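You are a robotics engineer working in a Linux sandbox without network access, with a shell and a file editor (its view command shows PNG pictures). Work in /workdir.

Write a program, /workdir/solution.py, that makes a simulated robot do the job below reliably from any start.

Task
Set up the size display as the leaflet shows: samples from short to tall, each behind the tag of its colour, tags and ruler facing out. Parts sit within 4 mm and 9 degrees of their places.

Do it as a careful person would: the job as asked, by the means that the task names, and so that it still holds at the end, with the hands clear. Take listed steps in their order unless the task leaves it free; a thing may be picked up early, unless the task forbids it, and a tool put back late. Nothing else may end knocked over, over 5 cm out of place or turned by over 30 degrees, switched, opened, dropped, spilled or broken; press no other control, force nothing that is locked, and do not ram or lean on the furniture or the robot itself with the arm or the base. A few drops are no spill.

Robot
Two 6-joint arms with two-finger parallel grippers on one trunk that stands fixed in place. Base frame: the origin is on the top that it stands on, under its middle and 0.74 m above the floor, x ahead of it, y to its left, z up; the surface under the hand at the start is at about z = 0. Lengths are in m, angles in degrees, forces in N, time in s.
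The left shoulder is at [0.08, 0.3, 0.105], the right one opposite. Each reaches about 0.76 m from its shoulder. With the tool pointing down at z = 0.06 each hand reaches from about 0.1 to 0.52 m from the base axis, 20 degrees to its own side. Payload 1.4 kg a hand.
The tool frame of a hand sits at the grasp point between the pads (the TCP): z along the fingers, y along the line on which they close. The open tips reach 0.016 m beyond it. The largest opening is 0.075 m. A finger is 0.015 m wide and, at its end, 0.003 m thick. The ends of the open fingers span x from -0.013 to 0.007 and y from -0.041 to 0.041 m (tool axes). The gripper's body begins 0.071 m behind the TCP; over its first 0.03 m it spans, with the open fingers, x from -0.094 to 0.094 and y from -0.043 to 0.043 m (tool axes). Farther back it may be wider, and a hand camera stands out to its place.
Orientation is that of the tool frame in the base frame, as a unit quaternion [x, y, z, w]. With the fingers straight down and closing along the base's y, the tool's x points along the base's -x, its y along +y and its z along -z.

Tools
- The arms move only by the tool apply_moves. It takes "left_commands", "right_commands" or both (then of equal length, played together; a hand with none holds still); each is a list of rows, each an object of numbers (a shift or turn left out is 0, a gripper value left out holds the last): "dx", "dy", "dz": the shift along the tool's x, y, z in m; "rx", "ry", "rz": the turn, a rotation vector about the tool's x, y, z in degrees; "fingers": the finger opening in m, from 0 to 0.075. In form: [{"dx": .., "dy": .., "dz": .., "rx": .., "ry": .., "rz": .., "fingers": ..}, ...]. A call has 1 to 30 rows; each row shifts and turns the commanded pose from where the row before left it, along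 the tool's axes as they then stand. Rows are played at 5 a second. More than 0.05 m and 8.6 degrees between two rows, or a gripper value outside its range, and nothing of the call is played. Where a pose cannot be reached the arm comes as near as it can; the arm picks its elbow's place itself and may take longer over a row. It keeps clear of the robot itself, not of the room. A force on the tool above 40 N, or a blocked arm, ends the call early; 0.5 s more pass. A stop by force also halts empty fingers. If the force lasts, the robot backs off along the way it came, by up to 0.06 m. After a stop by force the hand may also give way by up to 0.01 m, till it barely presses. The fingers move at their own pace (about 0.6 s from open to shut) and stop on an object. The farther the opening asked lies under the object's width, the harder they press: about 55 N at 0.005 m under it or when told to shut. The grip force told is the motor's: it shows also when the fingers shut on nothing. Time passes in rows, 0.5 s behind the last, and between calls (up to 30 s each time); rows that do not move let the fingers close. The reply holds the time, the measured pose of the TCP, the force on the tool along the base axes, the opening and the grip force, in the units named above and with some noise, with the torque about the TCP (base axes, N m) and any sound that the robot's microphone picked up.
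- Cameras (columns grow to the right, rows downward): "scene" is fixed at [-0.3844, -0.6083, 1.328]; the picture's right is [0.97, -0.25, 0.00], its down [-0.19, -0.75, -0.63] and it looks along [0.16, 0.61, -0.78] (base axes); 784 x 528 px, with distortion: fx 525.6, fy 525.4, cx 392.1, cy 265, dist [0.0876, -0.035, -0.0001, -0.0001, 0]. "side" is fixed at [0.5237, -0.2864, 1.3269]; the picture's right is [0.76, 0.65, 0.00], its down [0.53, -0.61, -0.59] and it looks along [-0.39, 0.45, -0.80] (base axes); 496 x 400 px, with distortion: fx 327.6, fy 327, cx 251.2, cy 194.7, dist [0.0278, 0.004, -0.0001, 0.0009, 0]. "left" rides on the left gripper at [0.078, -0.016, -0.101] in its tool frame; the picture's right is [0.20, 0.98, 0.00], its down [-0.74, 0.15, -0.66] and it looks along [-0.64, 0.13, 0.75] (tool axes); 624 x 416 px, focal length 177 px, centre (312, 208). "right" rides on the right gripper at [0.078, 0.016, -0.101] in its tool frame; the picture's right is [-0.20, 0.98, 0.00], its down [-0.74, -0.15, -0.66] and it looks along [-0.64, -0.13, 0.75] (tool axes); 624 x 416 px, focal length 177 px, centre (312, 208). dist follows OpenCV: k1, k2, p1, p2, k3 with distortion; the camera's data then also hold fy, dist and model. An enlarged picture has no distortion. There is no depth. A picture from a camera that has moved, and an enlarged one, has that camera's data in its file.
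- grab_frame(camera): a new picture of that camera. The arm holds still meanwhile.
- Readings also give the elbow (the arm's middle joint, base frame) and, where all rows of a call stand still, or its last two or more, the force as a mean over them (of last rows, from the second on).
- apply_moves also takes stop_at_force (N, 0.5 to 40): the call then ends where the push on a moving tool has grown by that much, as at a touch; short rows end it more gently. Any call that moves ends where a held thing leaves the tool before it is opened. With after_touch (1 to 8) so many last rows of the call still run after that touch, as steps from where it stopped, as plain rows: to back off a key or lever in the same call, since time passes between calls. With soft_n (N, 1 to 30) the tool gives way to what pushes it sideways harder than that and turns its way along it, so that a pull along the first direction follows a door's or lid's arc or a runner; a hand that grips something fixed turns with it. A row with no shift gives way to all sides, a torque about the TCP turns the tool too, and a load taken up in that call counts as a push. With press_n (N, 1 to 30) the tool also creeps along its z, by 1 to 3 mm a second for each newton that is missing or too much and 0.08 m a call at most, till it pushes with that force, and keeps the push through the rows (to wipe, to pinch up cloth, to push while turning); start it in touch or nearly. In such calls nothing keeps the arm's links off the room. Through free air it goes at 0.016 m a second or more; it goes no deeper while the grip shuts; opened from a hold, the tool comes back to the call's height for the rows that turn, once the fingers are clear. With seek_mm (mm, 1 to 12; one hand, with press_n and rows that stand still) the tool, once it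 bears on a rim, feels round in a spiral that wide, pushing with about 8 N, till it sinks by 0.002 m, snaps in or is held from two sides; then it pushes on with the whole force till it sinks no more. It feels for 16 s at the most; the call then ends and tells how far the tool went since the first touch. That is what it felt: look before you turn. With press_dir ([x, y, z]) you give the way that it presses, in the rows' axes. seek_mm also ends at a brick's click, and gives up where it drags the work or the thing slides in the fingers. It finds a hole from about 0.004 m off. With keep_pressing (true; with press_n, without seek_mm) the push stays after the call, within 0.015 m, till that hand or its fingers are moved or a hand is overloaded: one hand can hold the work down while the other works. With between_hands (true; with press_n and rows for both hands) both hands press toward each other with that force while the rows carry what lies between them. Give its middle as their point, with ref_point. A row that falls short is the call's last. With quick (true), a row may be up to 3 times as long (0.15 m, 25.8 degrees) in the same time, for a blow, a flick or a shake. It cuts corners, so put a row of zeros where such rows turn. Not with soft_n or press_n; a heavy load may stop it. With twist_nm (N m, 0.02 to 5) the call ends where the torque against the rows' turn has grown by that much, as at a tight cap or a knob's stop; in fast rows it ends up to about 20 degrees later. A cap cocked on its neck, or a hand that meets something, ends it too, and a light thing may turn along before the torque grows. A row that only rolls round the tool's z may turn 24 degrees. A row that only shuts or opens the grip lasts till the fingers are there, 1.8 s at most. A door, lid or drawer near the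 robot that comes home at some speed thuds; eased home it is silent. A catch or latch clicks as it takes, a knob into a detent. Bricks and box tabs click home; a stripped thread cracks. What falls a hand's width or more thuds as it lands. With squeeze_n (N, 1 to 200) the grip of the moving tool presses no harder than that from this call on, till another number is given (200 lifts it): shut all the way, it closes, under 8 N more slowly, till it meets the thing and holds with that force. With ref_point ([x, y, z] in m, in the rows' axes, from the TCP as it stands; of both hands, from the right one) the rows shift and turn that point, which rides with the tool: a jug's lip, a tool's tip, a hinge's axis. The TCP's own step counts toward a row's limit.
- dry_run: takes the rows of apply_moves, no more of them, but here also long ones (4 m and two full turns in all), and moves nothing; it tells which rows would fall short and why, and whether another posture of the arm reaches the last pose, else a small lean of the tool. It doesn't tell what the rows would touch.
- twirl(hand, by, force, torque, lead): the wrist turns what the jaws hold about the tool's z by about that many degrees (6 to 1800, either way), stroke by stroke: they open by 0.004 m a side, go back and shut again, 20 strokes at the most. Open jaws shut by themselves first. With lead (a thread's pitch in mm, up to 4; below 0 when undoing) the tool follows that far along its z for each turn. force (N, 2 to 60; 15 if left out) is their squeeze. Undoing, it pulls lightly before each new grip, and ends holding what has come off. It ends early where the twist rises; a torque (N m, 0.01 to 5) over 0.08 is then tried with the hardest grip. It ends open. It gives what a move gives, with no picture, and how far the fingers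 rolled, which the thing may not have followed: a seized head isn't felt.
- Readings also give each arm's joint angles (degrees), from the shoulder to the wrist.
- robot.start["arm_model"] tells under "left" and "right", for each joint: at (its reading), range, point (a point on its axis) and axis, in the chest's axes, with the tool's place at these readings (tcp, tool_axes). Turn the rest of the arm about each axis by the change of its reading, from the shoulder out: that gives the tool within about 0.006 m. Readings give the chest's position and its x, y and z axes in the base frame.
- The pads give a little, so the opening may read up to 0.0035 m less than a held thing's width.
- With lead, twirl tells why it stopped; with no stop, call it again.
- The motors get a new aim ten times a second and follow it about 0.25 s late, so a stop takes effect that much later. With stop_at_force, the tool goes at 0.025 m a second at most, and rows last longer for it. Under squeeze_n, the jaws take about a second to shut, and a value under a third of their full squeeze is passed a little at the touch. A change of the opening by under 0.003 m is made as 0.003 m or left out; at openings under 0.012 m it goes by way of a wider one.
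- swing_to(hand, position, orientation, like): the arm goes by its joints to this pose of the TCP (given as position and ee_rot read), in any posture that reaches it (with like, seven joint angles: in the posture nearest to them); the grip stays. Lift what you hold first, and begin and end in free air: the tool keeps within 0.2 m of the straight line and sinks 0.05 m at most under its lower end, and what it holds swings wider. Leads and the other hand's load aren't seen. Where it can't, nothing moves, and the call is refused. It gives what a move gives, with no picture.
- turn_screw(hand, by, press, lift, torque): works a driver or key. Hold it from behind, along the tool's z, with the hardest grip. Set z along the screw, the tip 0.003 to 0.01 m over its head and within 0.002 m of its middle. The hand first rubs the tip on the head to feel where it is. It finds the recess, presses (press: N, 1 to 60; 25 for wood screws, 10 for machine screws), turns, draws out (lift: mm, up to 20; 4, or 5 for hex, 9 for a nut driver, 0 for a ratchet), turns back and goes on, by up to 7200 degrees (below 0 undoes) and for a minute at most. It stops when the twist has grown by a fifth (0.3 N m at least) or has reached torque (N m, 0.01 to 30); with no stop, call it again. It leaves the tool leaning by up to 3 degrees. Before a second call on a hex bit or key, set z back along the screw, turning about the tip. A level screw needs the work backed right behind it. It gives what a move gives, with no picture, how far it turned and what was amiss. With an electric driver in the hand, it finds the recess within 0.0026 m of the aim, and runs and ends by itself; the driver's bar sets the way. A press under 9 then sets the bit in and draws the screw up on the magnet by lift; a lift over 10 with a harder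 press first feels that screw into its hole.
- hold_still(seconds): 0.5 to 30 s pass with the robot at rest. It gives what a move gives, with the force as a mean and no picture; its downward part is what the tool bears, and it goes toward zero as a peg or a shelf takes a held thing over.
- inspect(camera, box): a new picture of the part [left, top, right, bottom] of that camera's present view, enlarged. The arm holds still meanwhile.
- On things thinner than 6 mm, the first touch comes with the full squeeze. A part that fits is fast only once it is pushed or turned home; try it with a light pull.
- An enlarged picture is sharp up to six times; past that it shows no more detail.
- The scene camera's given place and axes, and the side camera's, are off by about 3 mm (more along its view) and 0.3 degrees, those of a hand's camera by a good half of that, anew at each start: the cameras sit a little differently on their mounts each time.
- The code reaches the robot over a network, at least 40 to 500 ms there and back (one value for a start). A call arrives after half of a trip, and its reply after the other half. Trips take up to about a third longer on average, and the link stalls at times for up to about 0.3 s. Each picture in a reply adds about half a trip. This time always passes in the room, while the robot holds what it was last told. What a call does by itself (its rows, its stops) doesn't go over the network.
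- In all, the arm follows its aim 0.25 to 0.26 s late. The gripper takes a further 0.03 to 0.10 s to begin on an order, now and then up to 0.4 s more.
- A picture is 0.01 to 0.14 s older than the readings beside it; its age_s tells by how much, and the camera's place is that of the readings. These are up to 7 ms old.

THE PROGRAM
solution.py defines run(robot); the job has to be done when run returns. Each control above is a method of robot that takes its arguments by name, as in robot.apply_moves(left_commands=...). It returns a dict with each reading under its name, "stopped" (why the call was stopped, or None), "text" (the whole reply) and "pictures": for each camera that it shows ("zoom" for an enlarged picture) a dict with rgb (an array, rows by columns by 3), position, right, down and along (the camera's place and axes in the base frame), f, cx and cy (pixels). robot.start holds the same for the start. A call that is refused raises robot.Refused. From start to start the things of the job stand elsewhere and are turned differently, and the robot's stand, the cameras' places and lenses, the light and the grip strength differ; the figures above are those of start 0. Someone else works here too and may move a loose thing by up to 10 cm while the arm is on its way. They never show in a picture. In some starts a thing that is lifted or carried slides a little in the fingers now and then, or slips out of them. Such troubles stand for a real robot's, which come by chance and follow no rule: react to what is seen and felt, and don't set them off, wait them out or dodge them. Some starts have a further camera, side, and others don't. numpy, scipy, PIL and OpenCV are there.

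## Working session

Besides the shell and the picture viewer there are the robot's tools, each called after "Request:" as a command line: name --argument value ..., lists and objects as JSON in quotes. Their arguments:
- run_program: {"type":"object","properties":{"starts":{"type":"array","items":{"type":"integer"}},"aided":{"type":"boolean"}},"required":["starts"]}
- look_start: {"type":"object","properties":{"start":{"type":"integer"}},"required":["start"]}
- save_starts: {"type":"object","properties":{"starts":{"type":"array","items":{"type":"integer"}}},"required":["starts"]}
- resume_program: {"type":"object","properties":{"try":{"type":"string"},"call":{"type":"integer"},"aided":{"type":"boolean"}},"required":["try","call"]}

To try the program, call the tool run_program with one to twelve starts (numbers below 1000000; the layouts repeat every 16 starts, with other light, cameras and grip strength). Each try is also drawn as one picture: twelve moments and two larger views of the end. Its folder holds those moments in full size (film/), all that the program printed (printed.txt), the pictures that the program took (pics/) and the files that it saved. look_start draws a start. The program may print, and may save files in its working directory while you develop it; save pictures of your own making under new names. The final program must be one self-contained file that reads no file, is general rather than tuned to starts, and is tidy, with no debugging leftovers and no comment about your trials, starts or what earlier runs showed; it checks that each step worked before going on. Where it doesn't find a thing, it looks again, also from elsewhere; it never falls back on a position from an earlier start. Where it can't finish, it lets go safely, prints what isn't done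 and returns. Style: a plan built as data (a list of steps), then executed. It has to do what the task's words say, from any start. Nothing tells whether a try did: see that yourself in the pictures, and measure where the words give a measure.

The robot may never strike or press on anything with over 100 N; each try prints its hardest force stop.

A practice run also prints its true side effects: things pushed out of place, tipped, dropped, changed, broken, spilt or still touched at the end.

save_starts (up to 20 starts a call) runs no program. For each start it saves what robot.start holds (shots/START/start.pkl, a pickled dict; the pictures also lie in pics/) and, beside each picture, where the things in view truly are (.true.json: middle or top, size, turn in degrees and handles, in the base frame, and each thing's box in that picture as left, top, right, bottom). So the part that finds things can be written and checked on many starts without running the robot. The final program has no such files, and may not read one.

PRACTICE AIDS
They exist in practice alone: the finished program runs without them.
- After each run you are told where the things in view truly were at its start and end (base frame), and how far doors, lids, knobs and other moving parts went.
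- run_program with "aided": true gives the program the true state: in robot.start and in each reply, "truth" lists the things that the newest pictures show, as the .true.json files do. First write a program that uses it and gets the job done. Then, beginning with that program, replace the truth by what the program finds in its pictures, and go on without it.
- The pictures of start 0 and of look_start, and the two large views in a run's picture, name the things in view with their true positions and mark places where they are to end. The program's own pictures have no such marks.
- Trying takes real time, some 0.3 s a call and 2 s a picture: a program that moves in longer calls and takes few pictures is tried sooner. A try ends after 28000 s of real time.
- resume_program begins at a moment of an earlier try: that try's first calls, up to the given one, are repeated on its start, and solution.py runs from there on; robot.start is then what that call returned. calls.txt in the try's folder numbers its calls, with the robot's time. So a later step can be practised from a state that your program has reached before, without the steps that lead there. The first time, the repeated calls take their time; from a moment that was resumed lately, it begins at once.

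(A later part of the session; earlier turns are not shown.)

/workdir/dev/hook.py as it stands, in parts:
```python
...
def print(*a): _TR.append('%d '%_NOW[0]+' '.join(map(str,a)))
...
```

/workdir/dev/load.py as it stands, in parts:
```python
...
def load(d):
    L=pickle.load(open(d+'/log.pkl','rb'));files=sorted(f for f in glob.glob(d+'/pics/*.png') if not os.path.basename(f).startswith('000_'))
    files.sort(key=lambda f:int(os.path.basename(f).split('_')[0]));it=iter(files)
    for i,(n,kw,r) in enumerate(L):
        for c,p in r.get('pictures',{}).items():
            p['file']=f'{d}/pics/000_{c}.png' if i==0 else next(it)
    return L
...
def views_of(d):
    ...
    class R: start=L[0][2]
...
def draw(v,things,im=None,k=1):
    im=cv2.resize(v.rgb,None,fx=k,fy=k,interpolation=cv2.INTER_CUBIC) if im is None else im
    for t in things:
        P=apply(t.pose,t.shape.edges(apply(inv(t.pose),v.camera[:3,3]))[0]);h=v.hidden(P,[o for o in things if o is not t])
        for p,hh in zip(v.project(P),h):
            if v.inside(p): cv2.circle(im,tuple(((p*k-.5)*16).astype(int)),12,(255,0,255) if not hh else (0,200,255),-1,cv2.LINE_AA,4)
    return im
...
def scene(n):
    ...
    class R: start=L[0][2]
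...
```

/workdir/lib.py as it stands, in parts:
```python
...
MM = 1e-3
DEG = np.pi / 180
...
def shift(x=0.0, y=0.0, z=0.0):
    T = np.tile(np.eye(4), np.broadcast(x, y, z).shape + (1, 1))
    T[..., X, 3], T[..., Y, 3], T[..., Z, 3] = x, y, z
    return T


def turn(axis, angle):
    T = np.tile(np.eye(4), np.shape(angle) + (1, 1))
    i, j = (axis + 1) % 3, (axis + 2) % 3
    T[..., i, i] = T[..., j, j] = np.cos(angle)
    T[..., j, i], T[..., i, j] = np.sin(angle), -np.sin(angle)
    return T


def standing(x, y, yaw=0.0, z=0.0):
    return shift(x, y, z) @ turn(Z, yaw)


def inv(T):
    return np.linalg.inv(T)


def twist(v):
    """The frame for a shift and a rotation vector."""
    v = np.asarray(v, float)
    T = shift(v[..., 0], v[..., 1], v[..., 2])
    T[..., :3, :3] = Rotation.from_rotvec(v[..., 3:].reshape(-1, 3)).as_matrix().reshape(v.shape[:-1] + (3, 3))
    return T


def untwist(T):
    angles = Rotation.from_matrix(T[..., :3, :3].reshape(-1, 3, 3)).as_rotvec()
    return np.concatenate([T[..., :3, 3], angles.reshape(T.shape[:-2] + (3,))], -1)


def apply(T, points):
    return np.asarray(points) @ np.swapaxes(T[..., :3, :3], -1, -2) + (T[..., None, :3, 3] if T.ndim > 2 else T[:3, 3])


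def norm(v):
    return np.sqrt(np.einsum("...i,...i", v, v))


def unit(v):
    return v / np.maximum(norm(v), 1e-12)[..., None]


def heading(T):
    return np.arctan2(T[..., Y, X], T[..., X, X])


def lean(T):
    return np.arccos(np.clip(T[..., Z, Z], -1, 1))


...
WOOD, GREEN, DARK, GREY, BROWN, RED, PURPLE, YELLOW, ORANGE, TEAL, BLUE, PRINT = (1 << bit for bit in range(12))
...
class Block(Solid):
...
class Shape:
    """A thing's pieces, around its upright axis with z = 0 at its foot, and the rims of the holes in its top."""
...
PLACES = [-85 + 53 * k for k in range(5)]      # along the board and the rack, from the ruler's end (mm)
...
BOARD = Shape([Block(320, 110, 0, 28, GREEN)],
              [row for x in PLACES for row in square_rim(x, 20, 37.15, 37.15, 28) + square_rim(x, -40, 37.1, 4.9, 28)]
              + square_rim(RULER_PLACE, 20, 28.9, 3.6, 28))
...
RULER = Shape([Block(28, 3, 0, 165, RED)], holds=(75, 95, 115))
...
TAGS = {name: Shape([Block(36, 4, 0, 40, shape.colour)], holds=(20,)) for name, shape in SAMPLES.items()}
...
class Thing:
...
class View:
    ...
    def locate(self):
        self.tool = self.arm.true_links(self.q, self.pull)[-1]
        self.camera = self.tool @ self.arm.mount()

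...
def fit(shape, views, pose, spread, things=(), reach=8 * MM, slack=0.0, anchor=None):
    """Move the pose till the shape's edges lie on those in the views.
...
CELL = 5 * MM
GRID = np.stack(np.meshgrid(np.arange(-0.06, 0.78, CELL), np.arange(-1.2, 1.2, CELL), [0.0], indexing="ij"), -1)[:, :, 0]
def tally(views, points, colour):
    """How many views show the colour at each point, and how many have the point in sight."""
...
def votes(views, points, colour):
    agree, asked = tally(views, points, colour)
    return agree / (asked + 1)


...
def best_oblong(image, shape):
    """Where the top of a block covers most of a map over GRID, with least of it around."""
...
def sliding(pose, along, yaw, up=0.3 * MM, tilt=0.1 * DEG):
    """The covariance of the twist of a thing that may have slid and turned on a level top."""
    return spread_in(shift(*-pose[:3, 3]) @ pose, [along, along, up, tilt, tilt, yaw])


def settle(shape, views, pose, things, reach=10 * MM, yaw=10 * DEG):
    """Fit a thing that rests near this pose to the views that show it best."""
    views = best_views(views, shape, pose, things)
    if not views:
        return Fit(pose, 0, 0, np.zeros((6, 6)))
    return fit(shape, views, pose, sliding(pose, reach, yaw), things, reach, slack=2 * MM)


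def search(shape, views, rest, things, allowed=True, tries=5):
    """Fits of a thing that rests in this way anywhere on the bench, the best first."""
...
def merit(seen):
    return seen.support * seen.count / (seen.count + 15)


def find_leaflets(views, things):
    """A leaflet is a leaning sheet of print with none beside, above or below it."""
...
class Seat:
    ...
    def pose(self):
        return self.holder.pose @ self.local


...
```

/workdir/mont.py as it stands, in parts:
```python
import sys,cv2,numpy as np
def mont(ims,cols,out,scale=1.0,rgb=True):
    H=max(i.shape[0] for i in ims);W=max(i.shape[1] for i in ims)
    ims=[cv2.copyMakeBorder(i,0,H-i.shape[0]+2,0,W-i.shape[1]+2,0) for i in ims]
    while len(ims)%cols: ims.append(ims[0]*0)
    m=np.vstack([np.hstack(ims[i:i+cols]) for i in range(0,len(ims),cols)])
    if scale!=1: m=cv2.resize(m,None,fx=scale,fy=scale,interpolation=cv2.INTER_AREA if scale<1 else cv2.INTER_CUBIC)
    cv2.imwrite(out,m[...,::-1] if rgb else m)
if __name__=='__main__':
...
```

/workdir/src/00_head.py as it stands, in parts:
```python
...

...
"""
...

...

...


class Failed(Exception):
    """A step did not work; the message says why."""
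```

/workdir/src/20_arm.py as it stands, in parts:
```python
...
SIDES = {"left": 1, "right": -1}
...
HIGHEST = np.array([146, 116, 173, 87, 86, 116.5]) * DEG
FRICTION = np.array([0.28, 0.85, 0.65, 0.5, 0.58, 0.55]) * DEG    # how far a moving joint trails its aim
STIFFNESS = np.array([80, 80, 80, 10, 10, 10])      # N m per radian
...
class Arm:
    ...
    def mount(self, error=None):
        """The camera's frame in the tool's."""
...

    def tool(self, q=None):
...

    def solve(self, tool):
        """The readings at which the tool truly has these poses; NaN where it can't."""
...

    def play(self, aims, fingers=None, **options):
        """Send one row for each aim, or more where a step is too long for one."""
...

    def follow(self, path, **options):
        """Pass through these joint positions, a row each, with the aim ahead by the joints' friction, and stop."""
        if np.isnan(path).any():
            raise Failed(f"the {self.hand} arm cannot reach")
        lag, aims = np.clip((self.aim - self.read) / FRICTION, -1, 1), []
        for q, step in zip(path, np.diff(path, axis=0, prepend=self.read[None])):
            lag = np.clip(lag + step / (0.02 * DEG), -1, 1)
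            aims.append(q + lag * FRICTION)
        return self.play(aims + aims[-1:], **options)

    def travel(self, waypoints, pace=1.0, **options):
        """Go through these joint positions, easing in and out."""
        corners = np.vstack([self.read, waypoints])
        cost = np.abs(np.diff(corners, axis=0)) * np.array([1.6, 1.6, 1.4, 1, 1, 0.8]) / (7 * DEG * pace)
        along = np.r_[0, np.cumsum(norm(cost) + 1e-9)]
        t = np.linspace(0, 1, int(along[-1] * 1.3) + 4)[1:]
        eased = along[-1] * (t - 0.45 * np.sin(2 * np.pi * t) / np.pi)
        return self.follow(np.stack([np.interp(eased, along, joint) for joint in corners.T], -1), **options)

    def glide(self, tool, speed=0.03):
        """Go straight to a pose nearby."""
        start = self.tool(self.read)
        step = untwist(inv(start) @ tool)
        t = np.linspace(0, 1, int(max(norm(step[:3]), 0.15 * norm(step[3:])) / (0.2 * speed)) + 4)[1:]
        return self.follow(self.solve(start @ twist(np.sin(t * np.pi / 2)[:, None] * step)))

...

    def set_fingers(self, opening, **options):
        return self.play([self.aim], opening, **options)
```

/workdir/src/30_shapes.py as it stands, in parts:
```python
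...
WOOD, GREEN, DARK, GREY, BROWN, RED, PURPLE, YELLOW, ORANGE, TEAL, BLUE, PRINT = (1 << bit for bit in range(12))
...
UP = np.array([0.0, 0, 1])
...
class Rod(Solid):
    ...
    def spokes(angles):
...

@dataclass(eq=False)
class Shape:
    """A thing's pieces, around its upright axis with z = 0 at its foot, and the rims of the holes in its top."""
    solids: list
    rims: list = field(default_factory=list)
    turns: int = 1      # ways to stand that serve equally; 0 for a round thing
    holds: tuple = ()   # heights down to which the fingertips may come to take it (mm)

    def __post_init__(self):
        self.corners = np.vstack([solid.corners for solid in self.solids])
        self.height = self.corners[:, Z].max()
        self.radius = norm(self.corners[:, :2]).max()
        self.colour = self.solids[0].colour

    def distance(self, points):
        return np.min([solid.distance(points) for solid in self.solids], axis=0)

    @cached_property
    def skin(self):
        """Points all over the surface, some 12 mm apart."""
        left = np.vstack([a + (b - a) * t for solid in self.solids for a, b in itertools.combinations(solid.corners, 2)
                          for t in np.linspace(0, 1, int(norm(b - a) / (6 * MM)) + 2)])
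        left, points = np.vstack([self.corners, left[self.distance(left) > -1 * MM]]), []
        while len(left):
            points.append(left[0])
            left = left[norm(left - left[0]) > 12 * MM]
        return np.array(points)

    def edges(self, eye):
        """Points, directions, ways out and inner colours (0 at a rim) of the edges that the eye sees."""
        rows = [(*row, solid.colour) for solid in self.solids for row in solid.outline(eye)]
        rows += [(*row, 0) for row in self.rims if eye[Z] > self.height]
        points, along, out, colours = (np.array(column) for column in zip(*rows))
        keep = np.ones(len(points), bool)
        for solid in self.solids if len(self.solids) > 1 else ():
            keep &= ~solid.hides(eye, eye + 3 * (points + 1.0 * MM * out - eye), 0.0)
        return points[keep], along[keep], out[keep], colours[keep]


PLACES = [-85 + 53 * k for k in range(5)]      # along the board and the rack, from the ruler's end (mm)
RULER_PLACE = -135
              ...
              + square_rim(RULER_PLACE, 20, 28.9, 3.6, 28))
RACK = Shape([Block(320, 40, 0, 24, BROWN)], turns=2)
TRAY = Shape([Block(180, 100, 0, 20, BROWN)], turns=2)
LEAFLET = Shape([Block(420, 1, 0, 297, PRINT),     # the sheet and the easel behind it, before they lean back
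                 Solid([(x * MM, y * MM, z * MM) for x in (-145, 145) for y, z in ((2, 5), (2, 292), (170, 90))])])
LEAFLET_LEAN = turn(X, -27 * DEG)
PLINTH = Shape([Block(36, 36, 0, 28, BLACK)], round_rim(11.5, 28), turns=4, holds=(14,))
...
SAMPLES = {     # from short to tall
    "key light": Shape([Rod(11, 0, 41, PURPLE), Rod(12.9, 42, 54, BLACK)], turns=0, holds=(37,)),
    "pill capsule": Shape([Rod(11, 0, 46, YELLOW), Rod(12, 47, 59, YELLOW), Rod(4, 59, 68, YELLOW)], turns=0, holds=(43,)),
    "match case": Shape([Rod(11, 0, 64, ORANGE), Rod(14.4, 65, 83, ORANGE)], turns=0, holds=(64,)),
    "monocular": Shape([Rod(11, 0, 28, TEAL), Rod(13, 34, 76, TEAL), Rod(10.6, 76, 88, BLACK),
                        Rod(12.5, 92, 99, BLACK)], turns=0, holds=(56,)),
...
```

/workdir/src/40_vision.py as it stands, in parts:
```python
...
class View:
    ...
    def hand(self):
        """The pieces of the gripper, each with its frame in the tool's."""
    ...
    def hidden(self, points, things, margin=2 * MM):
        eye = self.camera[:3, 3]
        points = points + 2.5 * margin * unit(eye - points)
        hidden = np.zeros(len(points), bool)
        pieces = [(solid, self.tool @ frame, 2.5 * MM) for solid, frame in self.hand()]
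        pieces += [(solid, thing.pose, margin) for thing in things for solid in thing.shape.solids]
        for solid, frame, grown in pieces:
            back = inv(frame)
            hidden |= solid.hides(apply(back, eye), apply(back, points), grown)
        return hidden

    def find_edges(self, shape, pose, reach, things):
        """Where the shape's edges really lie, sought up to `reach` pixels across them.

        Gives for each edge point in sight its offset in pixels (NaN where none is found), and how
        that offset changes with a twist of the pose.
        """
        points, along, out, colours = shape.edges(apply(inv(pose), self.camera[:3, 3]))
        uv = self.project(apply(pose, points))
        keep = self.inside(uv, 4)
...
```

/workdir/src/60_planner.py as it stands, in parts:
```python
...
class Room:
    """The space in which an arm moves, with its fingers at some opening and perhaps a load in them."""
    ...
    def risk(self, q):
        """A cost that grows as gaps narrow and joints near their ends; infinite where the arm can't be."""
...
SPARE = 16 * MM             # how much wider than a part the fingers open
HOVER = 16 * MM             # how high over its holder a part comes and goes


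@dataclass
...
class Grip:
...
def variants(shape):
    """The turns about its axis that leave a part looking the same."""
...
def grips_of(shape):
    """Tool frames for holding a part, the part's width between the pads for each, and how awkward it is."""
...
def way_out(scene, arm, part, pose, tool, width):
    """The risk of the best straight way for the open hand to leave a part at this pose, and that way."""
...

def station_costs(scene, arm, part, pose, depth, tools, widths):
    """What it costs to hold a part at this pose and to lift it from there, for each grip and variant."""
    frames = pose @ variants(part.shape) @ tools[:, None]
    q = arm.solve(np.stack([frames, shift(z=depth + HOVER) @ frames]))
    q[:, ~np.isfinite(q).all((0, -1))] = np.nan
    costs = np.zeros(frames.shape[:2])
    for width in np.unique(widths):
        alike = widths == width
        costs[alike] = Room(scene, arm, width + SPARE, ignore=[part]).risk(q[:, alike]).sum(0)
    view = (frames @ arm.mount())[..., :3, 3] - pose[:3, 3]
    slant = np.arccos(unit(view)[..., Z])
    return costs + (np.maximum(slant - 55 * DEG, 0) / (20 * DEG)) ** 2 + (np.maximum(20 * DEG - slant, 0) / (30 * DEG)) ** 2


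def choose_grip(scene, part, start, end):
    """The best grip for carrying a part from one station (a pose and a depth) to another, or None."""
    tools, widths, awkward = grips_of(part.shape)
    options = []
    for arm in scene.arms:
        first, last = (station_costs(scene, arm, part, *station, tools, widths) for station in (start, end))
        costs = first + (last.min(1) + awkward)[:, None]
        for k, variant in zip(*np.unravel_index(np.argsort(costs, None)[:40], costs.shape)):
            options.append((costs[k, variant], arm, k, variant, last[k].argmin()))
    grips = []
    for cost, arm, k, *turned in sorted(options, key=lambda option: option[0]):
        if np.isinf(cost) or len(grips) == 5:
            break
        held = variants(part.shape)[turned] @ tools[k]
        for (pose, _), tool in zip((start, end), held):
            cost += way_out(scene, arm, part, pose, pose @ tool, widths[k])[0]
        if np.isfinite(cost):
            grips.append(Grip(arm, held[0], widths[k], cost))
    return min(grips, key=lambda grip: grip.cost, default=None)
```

View /workdir/tmp/a.png

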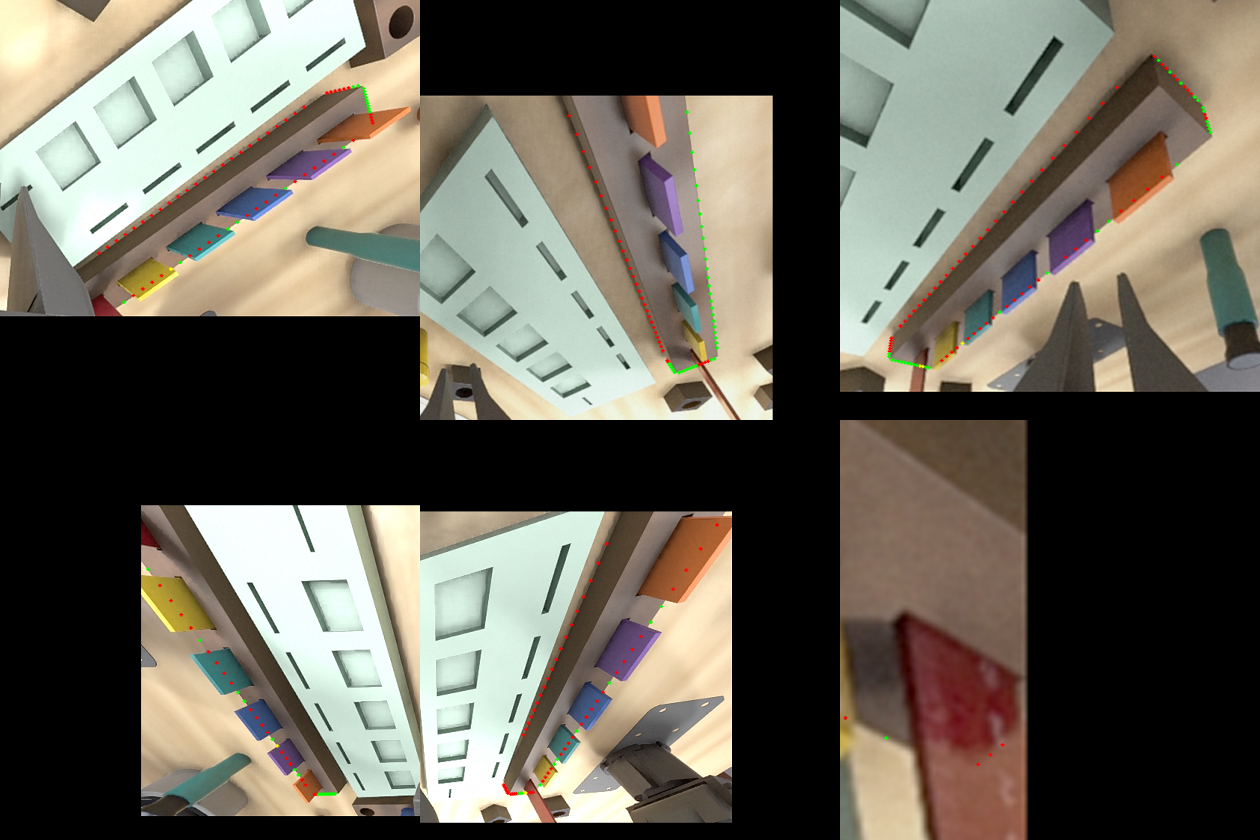

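```bash
cd /workdir/dev; export OMP_NUM_THREADS=1; cat > t_rack2.py <<'E'
from load import *
d='/workdir/runs/014_start48'
arms,V,T=views_of(d);V=V[:98];E,b=pickle.load(open('/workdir/tmp/c_014_start48.pkl','rb'))
for h,a in arms.items(): a.error=E[h]
for v in V: v.locate()
tb=[t for t in T if t['name']=='display board'][0];G=b@inv(standing(*tb['centre'][:2],tb['yaw']*DEG))
P=lambda t:G@standing(*t['centre'][:2],t['yaw']*DEG,t['foot_top_z'][0])
ru=[t for t in T if t['name']=='short ruler'][0];R=P(ru)@shift(.135,0,-.004)
print([t for t in T if 'rack' in t['name']])
th=[Thing('b',BOARD,b),Thing('r',RULER,P(ru))]+[Thing('t',TAGS['penlight'],R@shift(x*MM,0,.012)) for x in PLACES]
for L,W,H in [(320,40,24),(320,36,24),(320,34,24),(320,36,22),(320,36,26),(320,38,24),(316,36,24),(324,36,24),(320,32,24)]:
    sh=Shape([Block(L,W,0,H,BROWN|DARK|GREY)]);out=[]
    for v in V[84:]:
        f=fit(sh,[v],R,sliding(R,.004,.02,.001),th,.005)
        if f.count>25: out.append((round(f.support,2),f.count))
    print(L,W,H,out)
E
python3 t_rack2.py
```

```text
[]
320 40 24 [(0.75, 33), (0.85, 28), (0.88, 28), (0.88, 37), (0.73, 47), (0.7, 46)]
320 36 24 [(0.7, 30), (1.0, 35), (0.93, 26), (0.88, 37), (0.67, 42), (0.89, 58), (1.0, 35)]
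320 34 24 [(0.7, 30), (0.97, 28), (0.81, 34), (0.68, 42), (0.48, 31), (1.0, 34)]
320 36 22 [(0.94, 33), (0.97, 28), (0.77, 33), (0.48, 30), (0.84, 54), (1.0, 35)]
320 36 26 [(0.63, 27), (0.85, 29), (0.93, 26), (0.87, 27), (0.64, 27), (0.48, 31), (0.88, 57), (0.94, 33)]
320 38 24 [(0.67, 29), (0.85, 29), (0.91, 30), (0.83, 35), (0.76, 48), (0.49, 32), (1.0, 34)]
316 36 24 [(0.62, 28), (0.97, 34), (0.84, 36), (0.65, 41), (0.88, 57), (1.0, 36)]
324 36 24 [(1.0, 34), (0.79, 34), (0.55, 35), (0.84, 54), (1.0, 35)]
320 32 24 [(0.7, 30), (0.86, 36), (0.53, 33), (0.6, 38), (1.0, 34)]
```

```bash
cd /workdir/dev; export OMP_NUM_THREADS=1; cat >> t_rack2.py <<'E'
sh=Shape([Block(320,36,0,24,BROWN|DARK|GREY)]);tiles=[]
for v in V[84:]:
    f=fit(sh,[v],R,sliding(R,.004,.02,.001),th,.005)
    if f.count>28:
        im=draw(v,[Thing('r',sh,f.pose)]+[Thing(t.name,t.shape,f.pose@inv(R)@t.pose) for t in th[1:]]);tiles.append(im)
cv2.imwrite('/workdir/tmp/a.png',np.vstack([np.hstack(tiles[:2]),np.hstack(tiles[-2:])])[...,::-1])
E
python3 t_rack2.py >/dev/null
```

```text
(no output)
```

View /workdir/tmp/a.png

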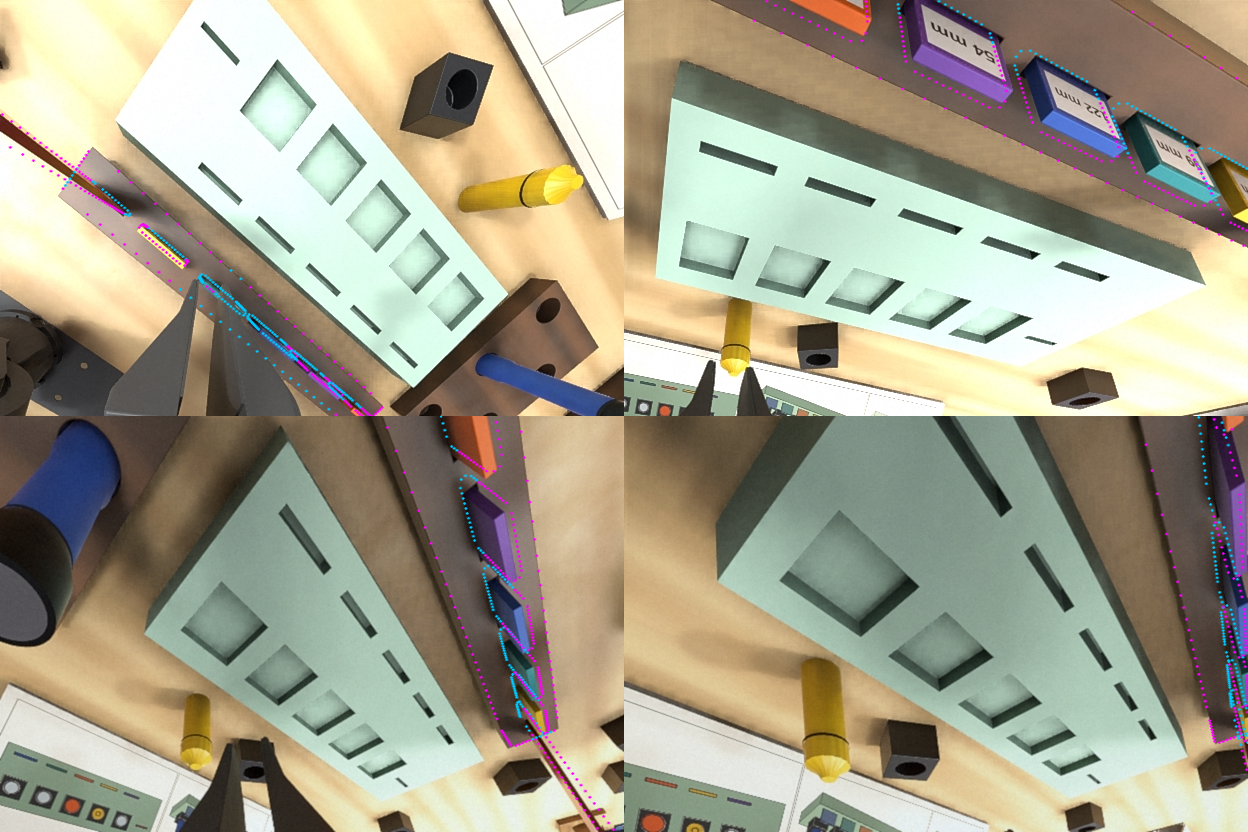

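```bash
cd /workdir; cp -r src tmp/src_ctx3; python3 - <<'E'
import re
def sub(f,a,b,n=1):
    s=open(f).read();assert s.count(a)>=1,(f,a);open(f,'w').write(s.replace(a,b) if n==0 else s.replace(a,b,n))
# head
sub('src/00_head.py','''    """A step did not work; the message says why."""
''','''    """A step did not work; the message says why."""


class Lost(Failed):
    """A thing is not where it was thought to be."""

    def __init__(self, thing):
        super().__init__(f"the {thing.name} is not where it was")
        self.thing = thing
''')
# arm
f='src/20_arm.py'
sub(f,'FRICTION = np.array([0.28, 0.85, 0.65, 0.5, 0.58, 0.55]) * DEG ','FRICTION = np.array([0.25, 0.75, 0.5, 0.52, 0.52, 0.48]) * DEG ')
s=open(f).read();i=s.index('    def follow(');j=s.index('    def travel(')
s=s[:i]+'''    def follow(self, path, push=0.0, **options):
        """Pass through these joint positions, a row each, with the aim ahead by the joints' friction and the push."""
        if np.isnan(path).any():
            raise Failed(f"the {self.hand} arm cannot reach")
        lag, aims = np.clip((self.aim - self.read - push) / FRICTION, -1, 1), []
        for q, step in zip(path, np.diff(path, axis=0, prepend=self.read[None])):
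            lag = np.clip(lag + step / (0.02 * DEG), -1, 1)
            aims.append(q + lag * FRICTION + push)
        return self.play(aims + aims[-1:], **options)

'''+s[j:]
i=s.index('    def glide(');j=s.index('    def set_fingers(')
s=s[:i]+'''    def levers(self, point):
        """How a point of the tool moves with each joint."""
        return (apply(self.tool(self.read + 1e-6 * np.eye(6)), [point])[:, 0] - apply(self.tool(self.read), point)) / 1e-6

    def glide(self, tool, speed=0.03, point=(0, 0, 0), force=(0, 0, 0)):
        """Go straight to a pose nearby, turning about a point of the tool, which pushes with this force."""
        start = self.tool(self.read) @ shift(*point)
        step = untwist(inv(start) @ tool @ shift(*point))
        t = np.linspace(0, 1, int(max(norm(step[:3]), 0.15 * norm(step[3:])) / (0.2 * speed)) + 4)[1:]
        tools = start @ twist(np.sin(t * np.pi / 2)[:, None] * step) @ inv(shift(*point))
        return self.follow(self.solve(tools), self.levers(point) @ force / STIFFNESS)

    def creep(self, steps, point):
        """Turn some joints a little further, leaving alone those that would hardly move the point.

        Where something holds the tool back, each call adds to the push.
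        """
        moving = np.abs(steps) * np.maximum(norm(self.levers(point)), 0.06) > 0.3 * MM
        lead = np.sign(steps) * np.maximum(np.sign(steps) * (self.aim - self.read), 0.7 * FRICTION)
        aim = np.where(moving, self.read + steps + lead, self.aim)
        return self.play([*np.linspace(self.aim, aim, 4)[1:], aim])

    def home_in(self, tool, point, tolerance):
        """Correct the pose till a point of the tool is where it should be."""
        for _ in range(6):
            if norm(apply(self.tool(), point) - apply(tool, point)) < tolerance:
                break
            steps = self.solve(tool) - self.solve(self.tool())
            if np.isnan(steps).any():
                raise Failed(f"the {self.hand} arm cannot reach")
            self.creep(steps, point)

    def nudge(self, point, way):
        """Shift a point of the tool a little, mostly by the wrist and the shoulder."""
        levers, ease = self.levers(point), np.array([0.03, 1, 0.03, 4, 4, 0])
        self.creep(ease * (levers @ np.linalg.solve(levers.T * ease @ levers + 1e-5 * np.eye(3), way)), point)

'''+s[j:]
open(f,'w').write(s)
# shapes
f='src/30_shapes.py'
s=open(f).read();i=s.index('@dataclass(eq=False)\nclass Thing')
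s=s[:i]+'''@dataclass(eq=False)
class Thing:
    name: str
    shape: Shape
    pose: np.ndarray = None
    berth: float = 0.0      # extra room to leave round it

    def distance(self, points):
        return self.shape.distance(apply(inv(self.pose), points))

    def hides(self, eye, points, margin):
        back = inv(self.pose)
        return np.any([solid.hides(apply(back, eye), apply(back, points), margin) for solid in self.shape.solids], axis=0)


class Group:
    """A holder and the things that stand in it, as one shape in the holder's frame."""

    def __init__(self, things):
        self.members = [Thing(thing.name, thing.shape, inv(things[0].pose) @ thing.pose) for thing in things]
        self.corners = np.vstack([apply(member.pose, member.shape.corners) for member in self.members])

    def edges(self, eye):
        rows = []
        for member in self.members:
            points, along, out, colours = member.shape.edges(apply(inv(member.pose), eye))
            points, along, out = apply(member.pose, points), along @ member.pose[:3, :3].T, out @ member.pose[:3, :3].T
            keep = np.ones(len(points), bool)
            for other in self.members:
                if other is not member:
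                    keep &= ~other.hides(eye, points + 2 * MM * unit(eye - points), 1 * MM)
            rows.append((points[keep], along[keep], out[keep], colours[keep]))
        return [np.concatenate(column) for column in zip(*rows)]
'''
open(f,'w').write(s)
f='src/40_vision.py'
s=open(f).read();i=s.index('        hidden = np.zeros(len(points), bool)\n');j=s.index('    def find_edges')
s=s[:i]+'''        hidden = np.zeros(len(points), bool)
        for solid, frame in self.hand():
            back = inv(self.tool @ frame)
            hidden |= solid.hides(apply(back, eye), apply(back, points), 2.5 * MM)
        for thing in things:
            hidden |= thing.hides(eye, points, margin)
        return hidden

'''+s[j:]
open(f,'w').write(s)
E
cat > src/55_scene.py <<'E'
# ---------------------------------------------------------------- the scene

FOOTPRINTS = [Thing("arm's foot", Shape([Block(74, 204, 0, 12, DARK)]), shift(0.06, 0.3 * side)) for side in SIDES.values()]
FOOTPRINTS.append(Thing("mast's foot", Shape([Rod(62, 0, 70, DARK)]), np.eye(4)))
CLUTTER_CELL = 2 * CELL
SURE = 0.5      # the merit of a fit that needs no second look


@dataclass
class Seat:
    """Where a part's foot is to rest, in the frame of a holder, and how deep that lies."""
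    holder: Thing
    local: np.ndarray
    depth: float

    @property
    def pose(self):
        return self.holder.pose @ self.local

    def has(self, part):
        off = inv(self.pose) @ part.pose
        askew = np.abs(np.angle(np.exp(1j * heading(off) * part.shape.turns))) / max(part.shape.turns, 1)
        return norm(off[:2, 3]) < 3.5 * MM and abs(off[Z, 3]) < 3 * MM and max(lean(off), askew) < 7 * DEG


class Scene:
    """Where the things of the job are, and how far each point is from everything else on the bench."""

    def __init__(self, arms, views, board):
        self.arms = arms
        self.board = Thing("display board", BOARD, board)
        self.things = [self.board]
        self.doubts = []      # parts that were only glimpsed
        self.wide = [view for view in views if view.f < 200]
        self.things += find_leaflets(self.wide, self.things)
        self.find_rack(views)
        self.find_loose_parts(views)
        self.map_clutter()

    def others(self, *things):
        return [thing for thing in self.things if thing not in things]

    def like(self, shape):
        return [thing for thing in self.things if thing.shape is shape]

    def holder_of(self, part):
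        """What a part stands in, if anything."""
        foot = part.pose[:3, 3] + UP * 3 * MM
        holders = [thing for thing in self.others(part) if part.shape.holds and thing.distance(foot) < 0]
        return max(holders, key=lambda thing: thing.pose[Z, 3], default=None)

    def depth_of(self, part):
        holder = self.holder_of(part)
        return holder.pose[Z, 3] + holder.shape.height - part.pose[Z, 3] if holder else 0.0

    def with_contents(self, holder):
        inside = [thing for thing in self.others(holder) if self.holder_of(thing) is holder]
        return [holder] + [thing for inner in inside for thing in self.with_contents(inner)]

    def move(self, holder, pose):
        """Give a thing a new pose, along with whatever stands in it."""
        change = pose @ inv(holder.pose)
        for thing in self.with_contents(holder):
            thing.pose = change @ thing.pose

    def find_rack(self, views):
        """The rack, with the ruler and the tags in it."""
        def likeness(shape, pose):
            x, y, z = np.meshgrid(np.linspace(-13, 13, 5), [-3, 0, 3], np.linspace(0.55, 0.98, 6) * shape.height / MM)
            return votes(views, apply(pose, np.stack([x, y, z], -1).reshape(-1, 3) * MM), shape.colour).mean()

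        lit = BROWN | RED | PURPLE | YELLOW | ORANGE | TEAL | BLUE
        top = GRID + UP * RACK.height
        image = np.minimum(votes(views, top, lit), 3 * ndimage.uniform_filter(votes(views, top, BROWN), 7))
        pose = best_oblong(image, RACK)
        pose = max(pose, pose @ turn(Z, np.pi), key=lambda end: likeness(RULER, end @ RACK_SEATS[0]))
        scores = np.array([[likeness(shape, pose @ seat) for seat in RACK_SEATS[1:]] for shape in TAGS.values()])
        things = [Thing("tag rack", RACK, pose), Thing("ruler", RULER, pose @ RACK_SEATS[0])]
        things += [Thing(f"{name}'s tag", shape, pose @ RACK_SEATS[1 + k])
                   for (name, shape), k in zip(TAGS.items(), linear_sum_assignment(-scores)[1])]
        seen = settle(Group(things), views, pose, self.things, yaw=2 * DEG)
        print("  rack", scores.max(1).round(2), round(seen.support, 2), seen.count, untwist(inv(pose) @ seen.pose) / U)  # dbg
        if seen.support > 0.3:
            self.things += things
            self.move(things[0], seen.pose)

    def free(self, *ignore):
        """The cells of GRID on which no known thing stands."""
        return np.min([thing.distance(GRID + UP * 0.005) for thing in self.others(*ignore) + FOOTPRINTS], axis=0) > 5 * MM

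    def find_loose_parts(self, views):
        free = self.free()
        near = norm(GRID - self.board.pose[:3, 3]) < 0.38
        tray = settle(TRAY, views, best_oblong(votes(views, GRID + UP * TRAY.height, BROWN) * (free & near), TRAY),
                      self.things, yaw=2 * DEG)
        in_tray = np.zeros_like(free)
        if tray.support > 0.4:
            self.things.append(Thing("tray", TRAY, tray.pose))
            in_tray = self.things[-1].distance(GRID + UP * 0.01) < 0
        print("  tray", round(tray.support, 2))  # dbg
        for name, shape, count in [(*sample, 1) for sample in SAMPLES.items()] + [("plinth", PLINTH, len(PLACES))]:
            fits = search(shape, views, np.eye(4), self.things, free & ~in_tray, 2 * count + 3)
            fits += search(shape, views, shift(z=5 * MM), self.things, in_tray, 1) if count == 1 else []
            fits.sort(key=merit, reverse=True)
            print("  ", name, [round(merit(f), 2) for f in fits])  # dbg
            for rank, seen in enumerate(fits):
                (self.things if rank < count and merit(seen) > SURE else self.doubts).append(Thing(name, shape, seen.pose))

    def map_clutter(self):
        """Whatever else stands about: space counts as taken up to where rays to the bare bench pass."""
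        ground = GRID[::2, ::2]
        known = np.min([thing.distance(ground + UP * 0.005) for thing in self.things + FOOTPRINTS], axis=0) < 14 * MM
        backdrop = np.full(known.shape, WOOD)
        for leaflet in self.like(LEAFLET):
            local = apply(inv(leaflet.pose @ inv(LEAFLET_LEAN)), ground)
            known |= (np.abs(local[..., X]) < 0.225) & (local[..., Y] > -0.02) & (local[..., Y] < 0.2)
            backdrop[(np.abs(local[..., X]) < 0.225) & (np.abs(local[..., Y]) < 0.08)] |= PRINT
        self.taken = np.zeros(ground.shape[:2] + (50,), bool)
        column = ~known & (ground[..., X] > -0.03)
        for level in range(27):
            agree, asked = tally(self.wide, ground[column] + UP * level * CLUTTER_CELL, backdrop[column])
            column[column] = agree < np.clip(0.2 * asked, 0.9, 1.9)
            self.taken[..., level] = column
        self.keep_clutter(True)

    def keep_clutter(self, cells):
        self.taken &= ndimage.binary_opening(self.taken[..., 0] & cells, np.ones((2, 2)))[..., None]
        self.clutter = (ndimage.distance_transform_edt(~self.taken) - 0.5).astype(np.float32) * CLUTTER_CELL

    def clutter_distance(self, points):
        cells = np.moveaxis((points - GRID[0, 0]) / CLUTTER_CELL, -1, 0)
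        return ndimage.map_coordinates(self.clutter, cells, order=1, mode="nearest")

    def find_again(self, thing, views, radius):
        """Search these views for a thing within the radius of where it was; tells whether it is there."""
        group = self.with_contents(thing)
        others = self.others(*group)
        near = norm(GRID - thing.pose[:3, 3] * [1, 1, 0]) < radius
        if thing.shape.holds:
            fits = search(thing.shape, views, np.eye(4), others, near & self.free(*group))
            fits.append(settle(thing.shape, views, thing.pose, others))
        else:
            colours = reduce(int.__or__, [member.shape.colour for member in group])
            near = norm(GRID - thing.pose[:3, 3] * [1, 1, 0]) < radius + thing.shape.radius
            pose = best_oblong(votes(views, GRID + UP * thing.shape.height, colours) * (near & self.free(*group)), thing.shape)
            fits = [settle(Group(group), views, way, others, yaw=2 * DEG) for way in (pose, pose @ turn(Z, np.pi), thing.pose)]
        seen = max(fits, key=merit)
        print("  again", thing.name, [round(merit(f), 2) for f in fits], untwist(inv(thing.pose) @ seen.pose) / U)  # dbg
        if merit(seen) < SURE:
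            return False
        self.move(thing, seen.pose)
        if thing not in self.things:
            self.things.append(thing)
        self.keep_clutter(thing.distance(GRID[::2, ::2] + UP * 0.005) > 14 * MM)
        return True
E
python3 - <<'E'
def sub(f,a,b):
    s=open(f).read();assert s.count(a)==1,(f,a,s.count(a));open(f,'w').write(s.replace(a,b))
f='/workdir/src/30_shapes.py'
sub(f,'RACK = Shape([Block(320, 40, 0, 24, BROWN)], turns=2)\n','''RACK = Shape([Block(320, 40, 0, 24, BROWN)], turns=2)
RACK_SEATS = [shift(RULER_PLACE * MM, 0, 4 * MM)] + [shift(x * MM, 0, 12 * MM) for x in PLACES]
''')
f='/workdir/src/60_planner.py'
s=open(f).read()
i=s.index('@dataclass\nclass Seat');j=s.index('@dataclass\nclass Grip')
s=s[:i]+s[j:]
i=s.index('def choose_grip')
s=s[:i]+'''@dataclass
class Entry:
    """A leaning way into a seat: the toe, the lowest point of the part's foot, dips in first and is drawn to the wall."""
    seat: Seat
    toe: np.ndarray
    inset: np.ndarray       # how far from the wall the toe comes down
    slant: np.ndarray       # the lean, as a rotation vector

    def pose(self, height, inset=1.0):
        """The leaning part's pose, with the toe at this height over the seat's rim."""
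        toe = self.toe + inset * self.inset + UP * (self.seat.depth + height)
        return self.seat.pose @ twist(np.r_[toe, self.slant]) @ shift(*-self.toe)


def entries_of(shape, seat, share):
    """The ways to lean a part into a seat, by this share of the full lean."""
    foot = shape.solids[0]
    if not shape.turns:
        return [Entry(seat, out * foot.radius, -out * INSET, np.cross(UP, out) * 18 * DEG * share)
                for out in Rod.spokes(np.arange(8) * np.pi / 4)]
    slopes = np.where(foot.half < INSET, 20, 9) * DEG * share
    return [Entry(seat, out * foot.half, -out * np.minimum(foot.half, INSET), np.cross(UP, out * slopes))
            for out in np.array(list(itertools.product((-1, 1), (-1, 1), [0])))]


def choose_entry(scene, part, grip, seat, turns):
    """The cost of the best entry with the part in one of these turns about its axis, and that entry."""
    shares = (1, 0.75, 0.5)
    entries = [(share, entry) for share in shares for turned in turns
               for entry in entries_of(part.shape, Seat(seat.holder, seat.local @ turned, seat.depth), share)]
    poses = np.array([[entry.pose(HOVER), entry.pose(-INSET, 0), entry.seat.pose] for _, entry in entries])
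    q = grip.arm.solve(poses @ grip.tool)
    q[~np.isfinite(q).all((1, 2))] = np.nan
    skin = part.shape.skin[part.shape.skin[:, Z] > seat.depth + 8 * MM]
    room = Room(scene, grip.arm, grip.width, apply(inv(grip.tool), skin), [part])
    costs = room.risk(q).mean(1) + view_cost(poses[:, 0] @ grip.tool, grip.arm, seat.pose) + [1.5 * (1 - share) for share, _ in entries]
    return costs.min(), entries[costs.argmin()][1]


def choose_grip(scene, part, start, seat):
    """The best grip for carrying a part from a station (a pose and a depth) to a seat, or None."""
    tools, widths, awkward = grips_of(part.shape)
    options = []
    for arm in scene.arms:
        first, last = (station_costs(scene, arm, part, *station, tools, widths) for station in (start, (seat.pose, seat.depth)))
        costs = first + (last.min(1) + awkward)[:, None]
        for k, variant in zip(*np.unravel_index(np.argsort(costs, None)[:40], costs.shape)):
            options.append((costs[k, variant], arm, k, variant, last[k].argmin()))
    grips = []
    for cost, arm, k, *turned in sorted(options, key=lambda option: option[0]):
        if np.isinf(cost) or len(grips) == 6:
            break
        first, last = variants(part.shape)[turned]
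        grip = Grip(arm, first @ tools[k], widths[k], cost)
        grip.cost += way_out(scene, arm, part, start[0], start[0] @ grip.tool, grip.width)[0]
        grip.cost += way_out(scene, arm, part, seat.pose, seat.pose @ last @ tools[k], grip.width)[0]
        if np.isfinite(grip.cost):
            grip.cost += choose_entry(scene, part, grip, seat, [last @ inv(first)])[0]
        if np.isfinite(grip.cost):
            grips.append(grip)
    return min(grips, key=lambda grip: grip.cost, default=None)
'''
s=s.replace('''    view = (frames @ arm.mount())[..., :3, 3] - pose[:3, 3]
    slant = np.arccos(unit(view)[..., Z])
    return costs + (np.maximum(slant - 55 * DEG, 0) / (20 * DEG)) ** 2 + (np.maximum(20 * DEG - slant, 0) / (30 * DEG)) ** 2
''','''    return costs + view_cost(frames, arm, pose)
''')
s=s.replace('''def station_costs(''','''def view_cost(tools, arm, pose):
    """The hand's camera should see a place neither from the side nor from straight above."""
    slant = np.arccos(unit((tools @ arm.mount())[..., :3, 3] - pose[:3, 3])[..., Z])
    return (np.maximum(slant - 55 * DEG, 0) / (20 * DEG)) ** 2 + (np.maximum(20 * DEG - slant, 0) / (30 * DEG)) ** 2


def station_costs(''')
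s=s.replace('''HOVER = 16 * MM             # how high over its holder a part comes and goes
''','''HOVER = 16 * MM             # how high over its holder a part comes and goes
INSET = 4.5 * MM            # how far from a seat's wall a leaning part comes down, and how deep it dips
''')
open(f,'w').write(s)
E
cat build.py
```

```text
#!/usr/bin/env python3
"""build.py [dev-file ...]: lib.py = src/*; solution.py = src/* (+ dev files appended)"""
import glob,sys
src='\n\n'.join(open(f).read() for f in sorted(glob.glob('/workdir/src/*.py')))
open('/workdir/lib.py','w').write(src)
open('/workdir/solution.py','w').write(src+''.join('\n\n'+open(f).read() for f in sys.argv[1:]))
print(src.count('\n'),'lines')
```

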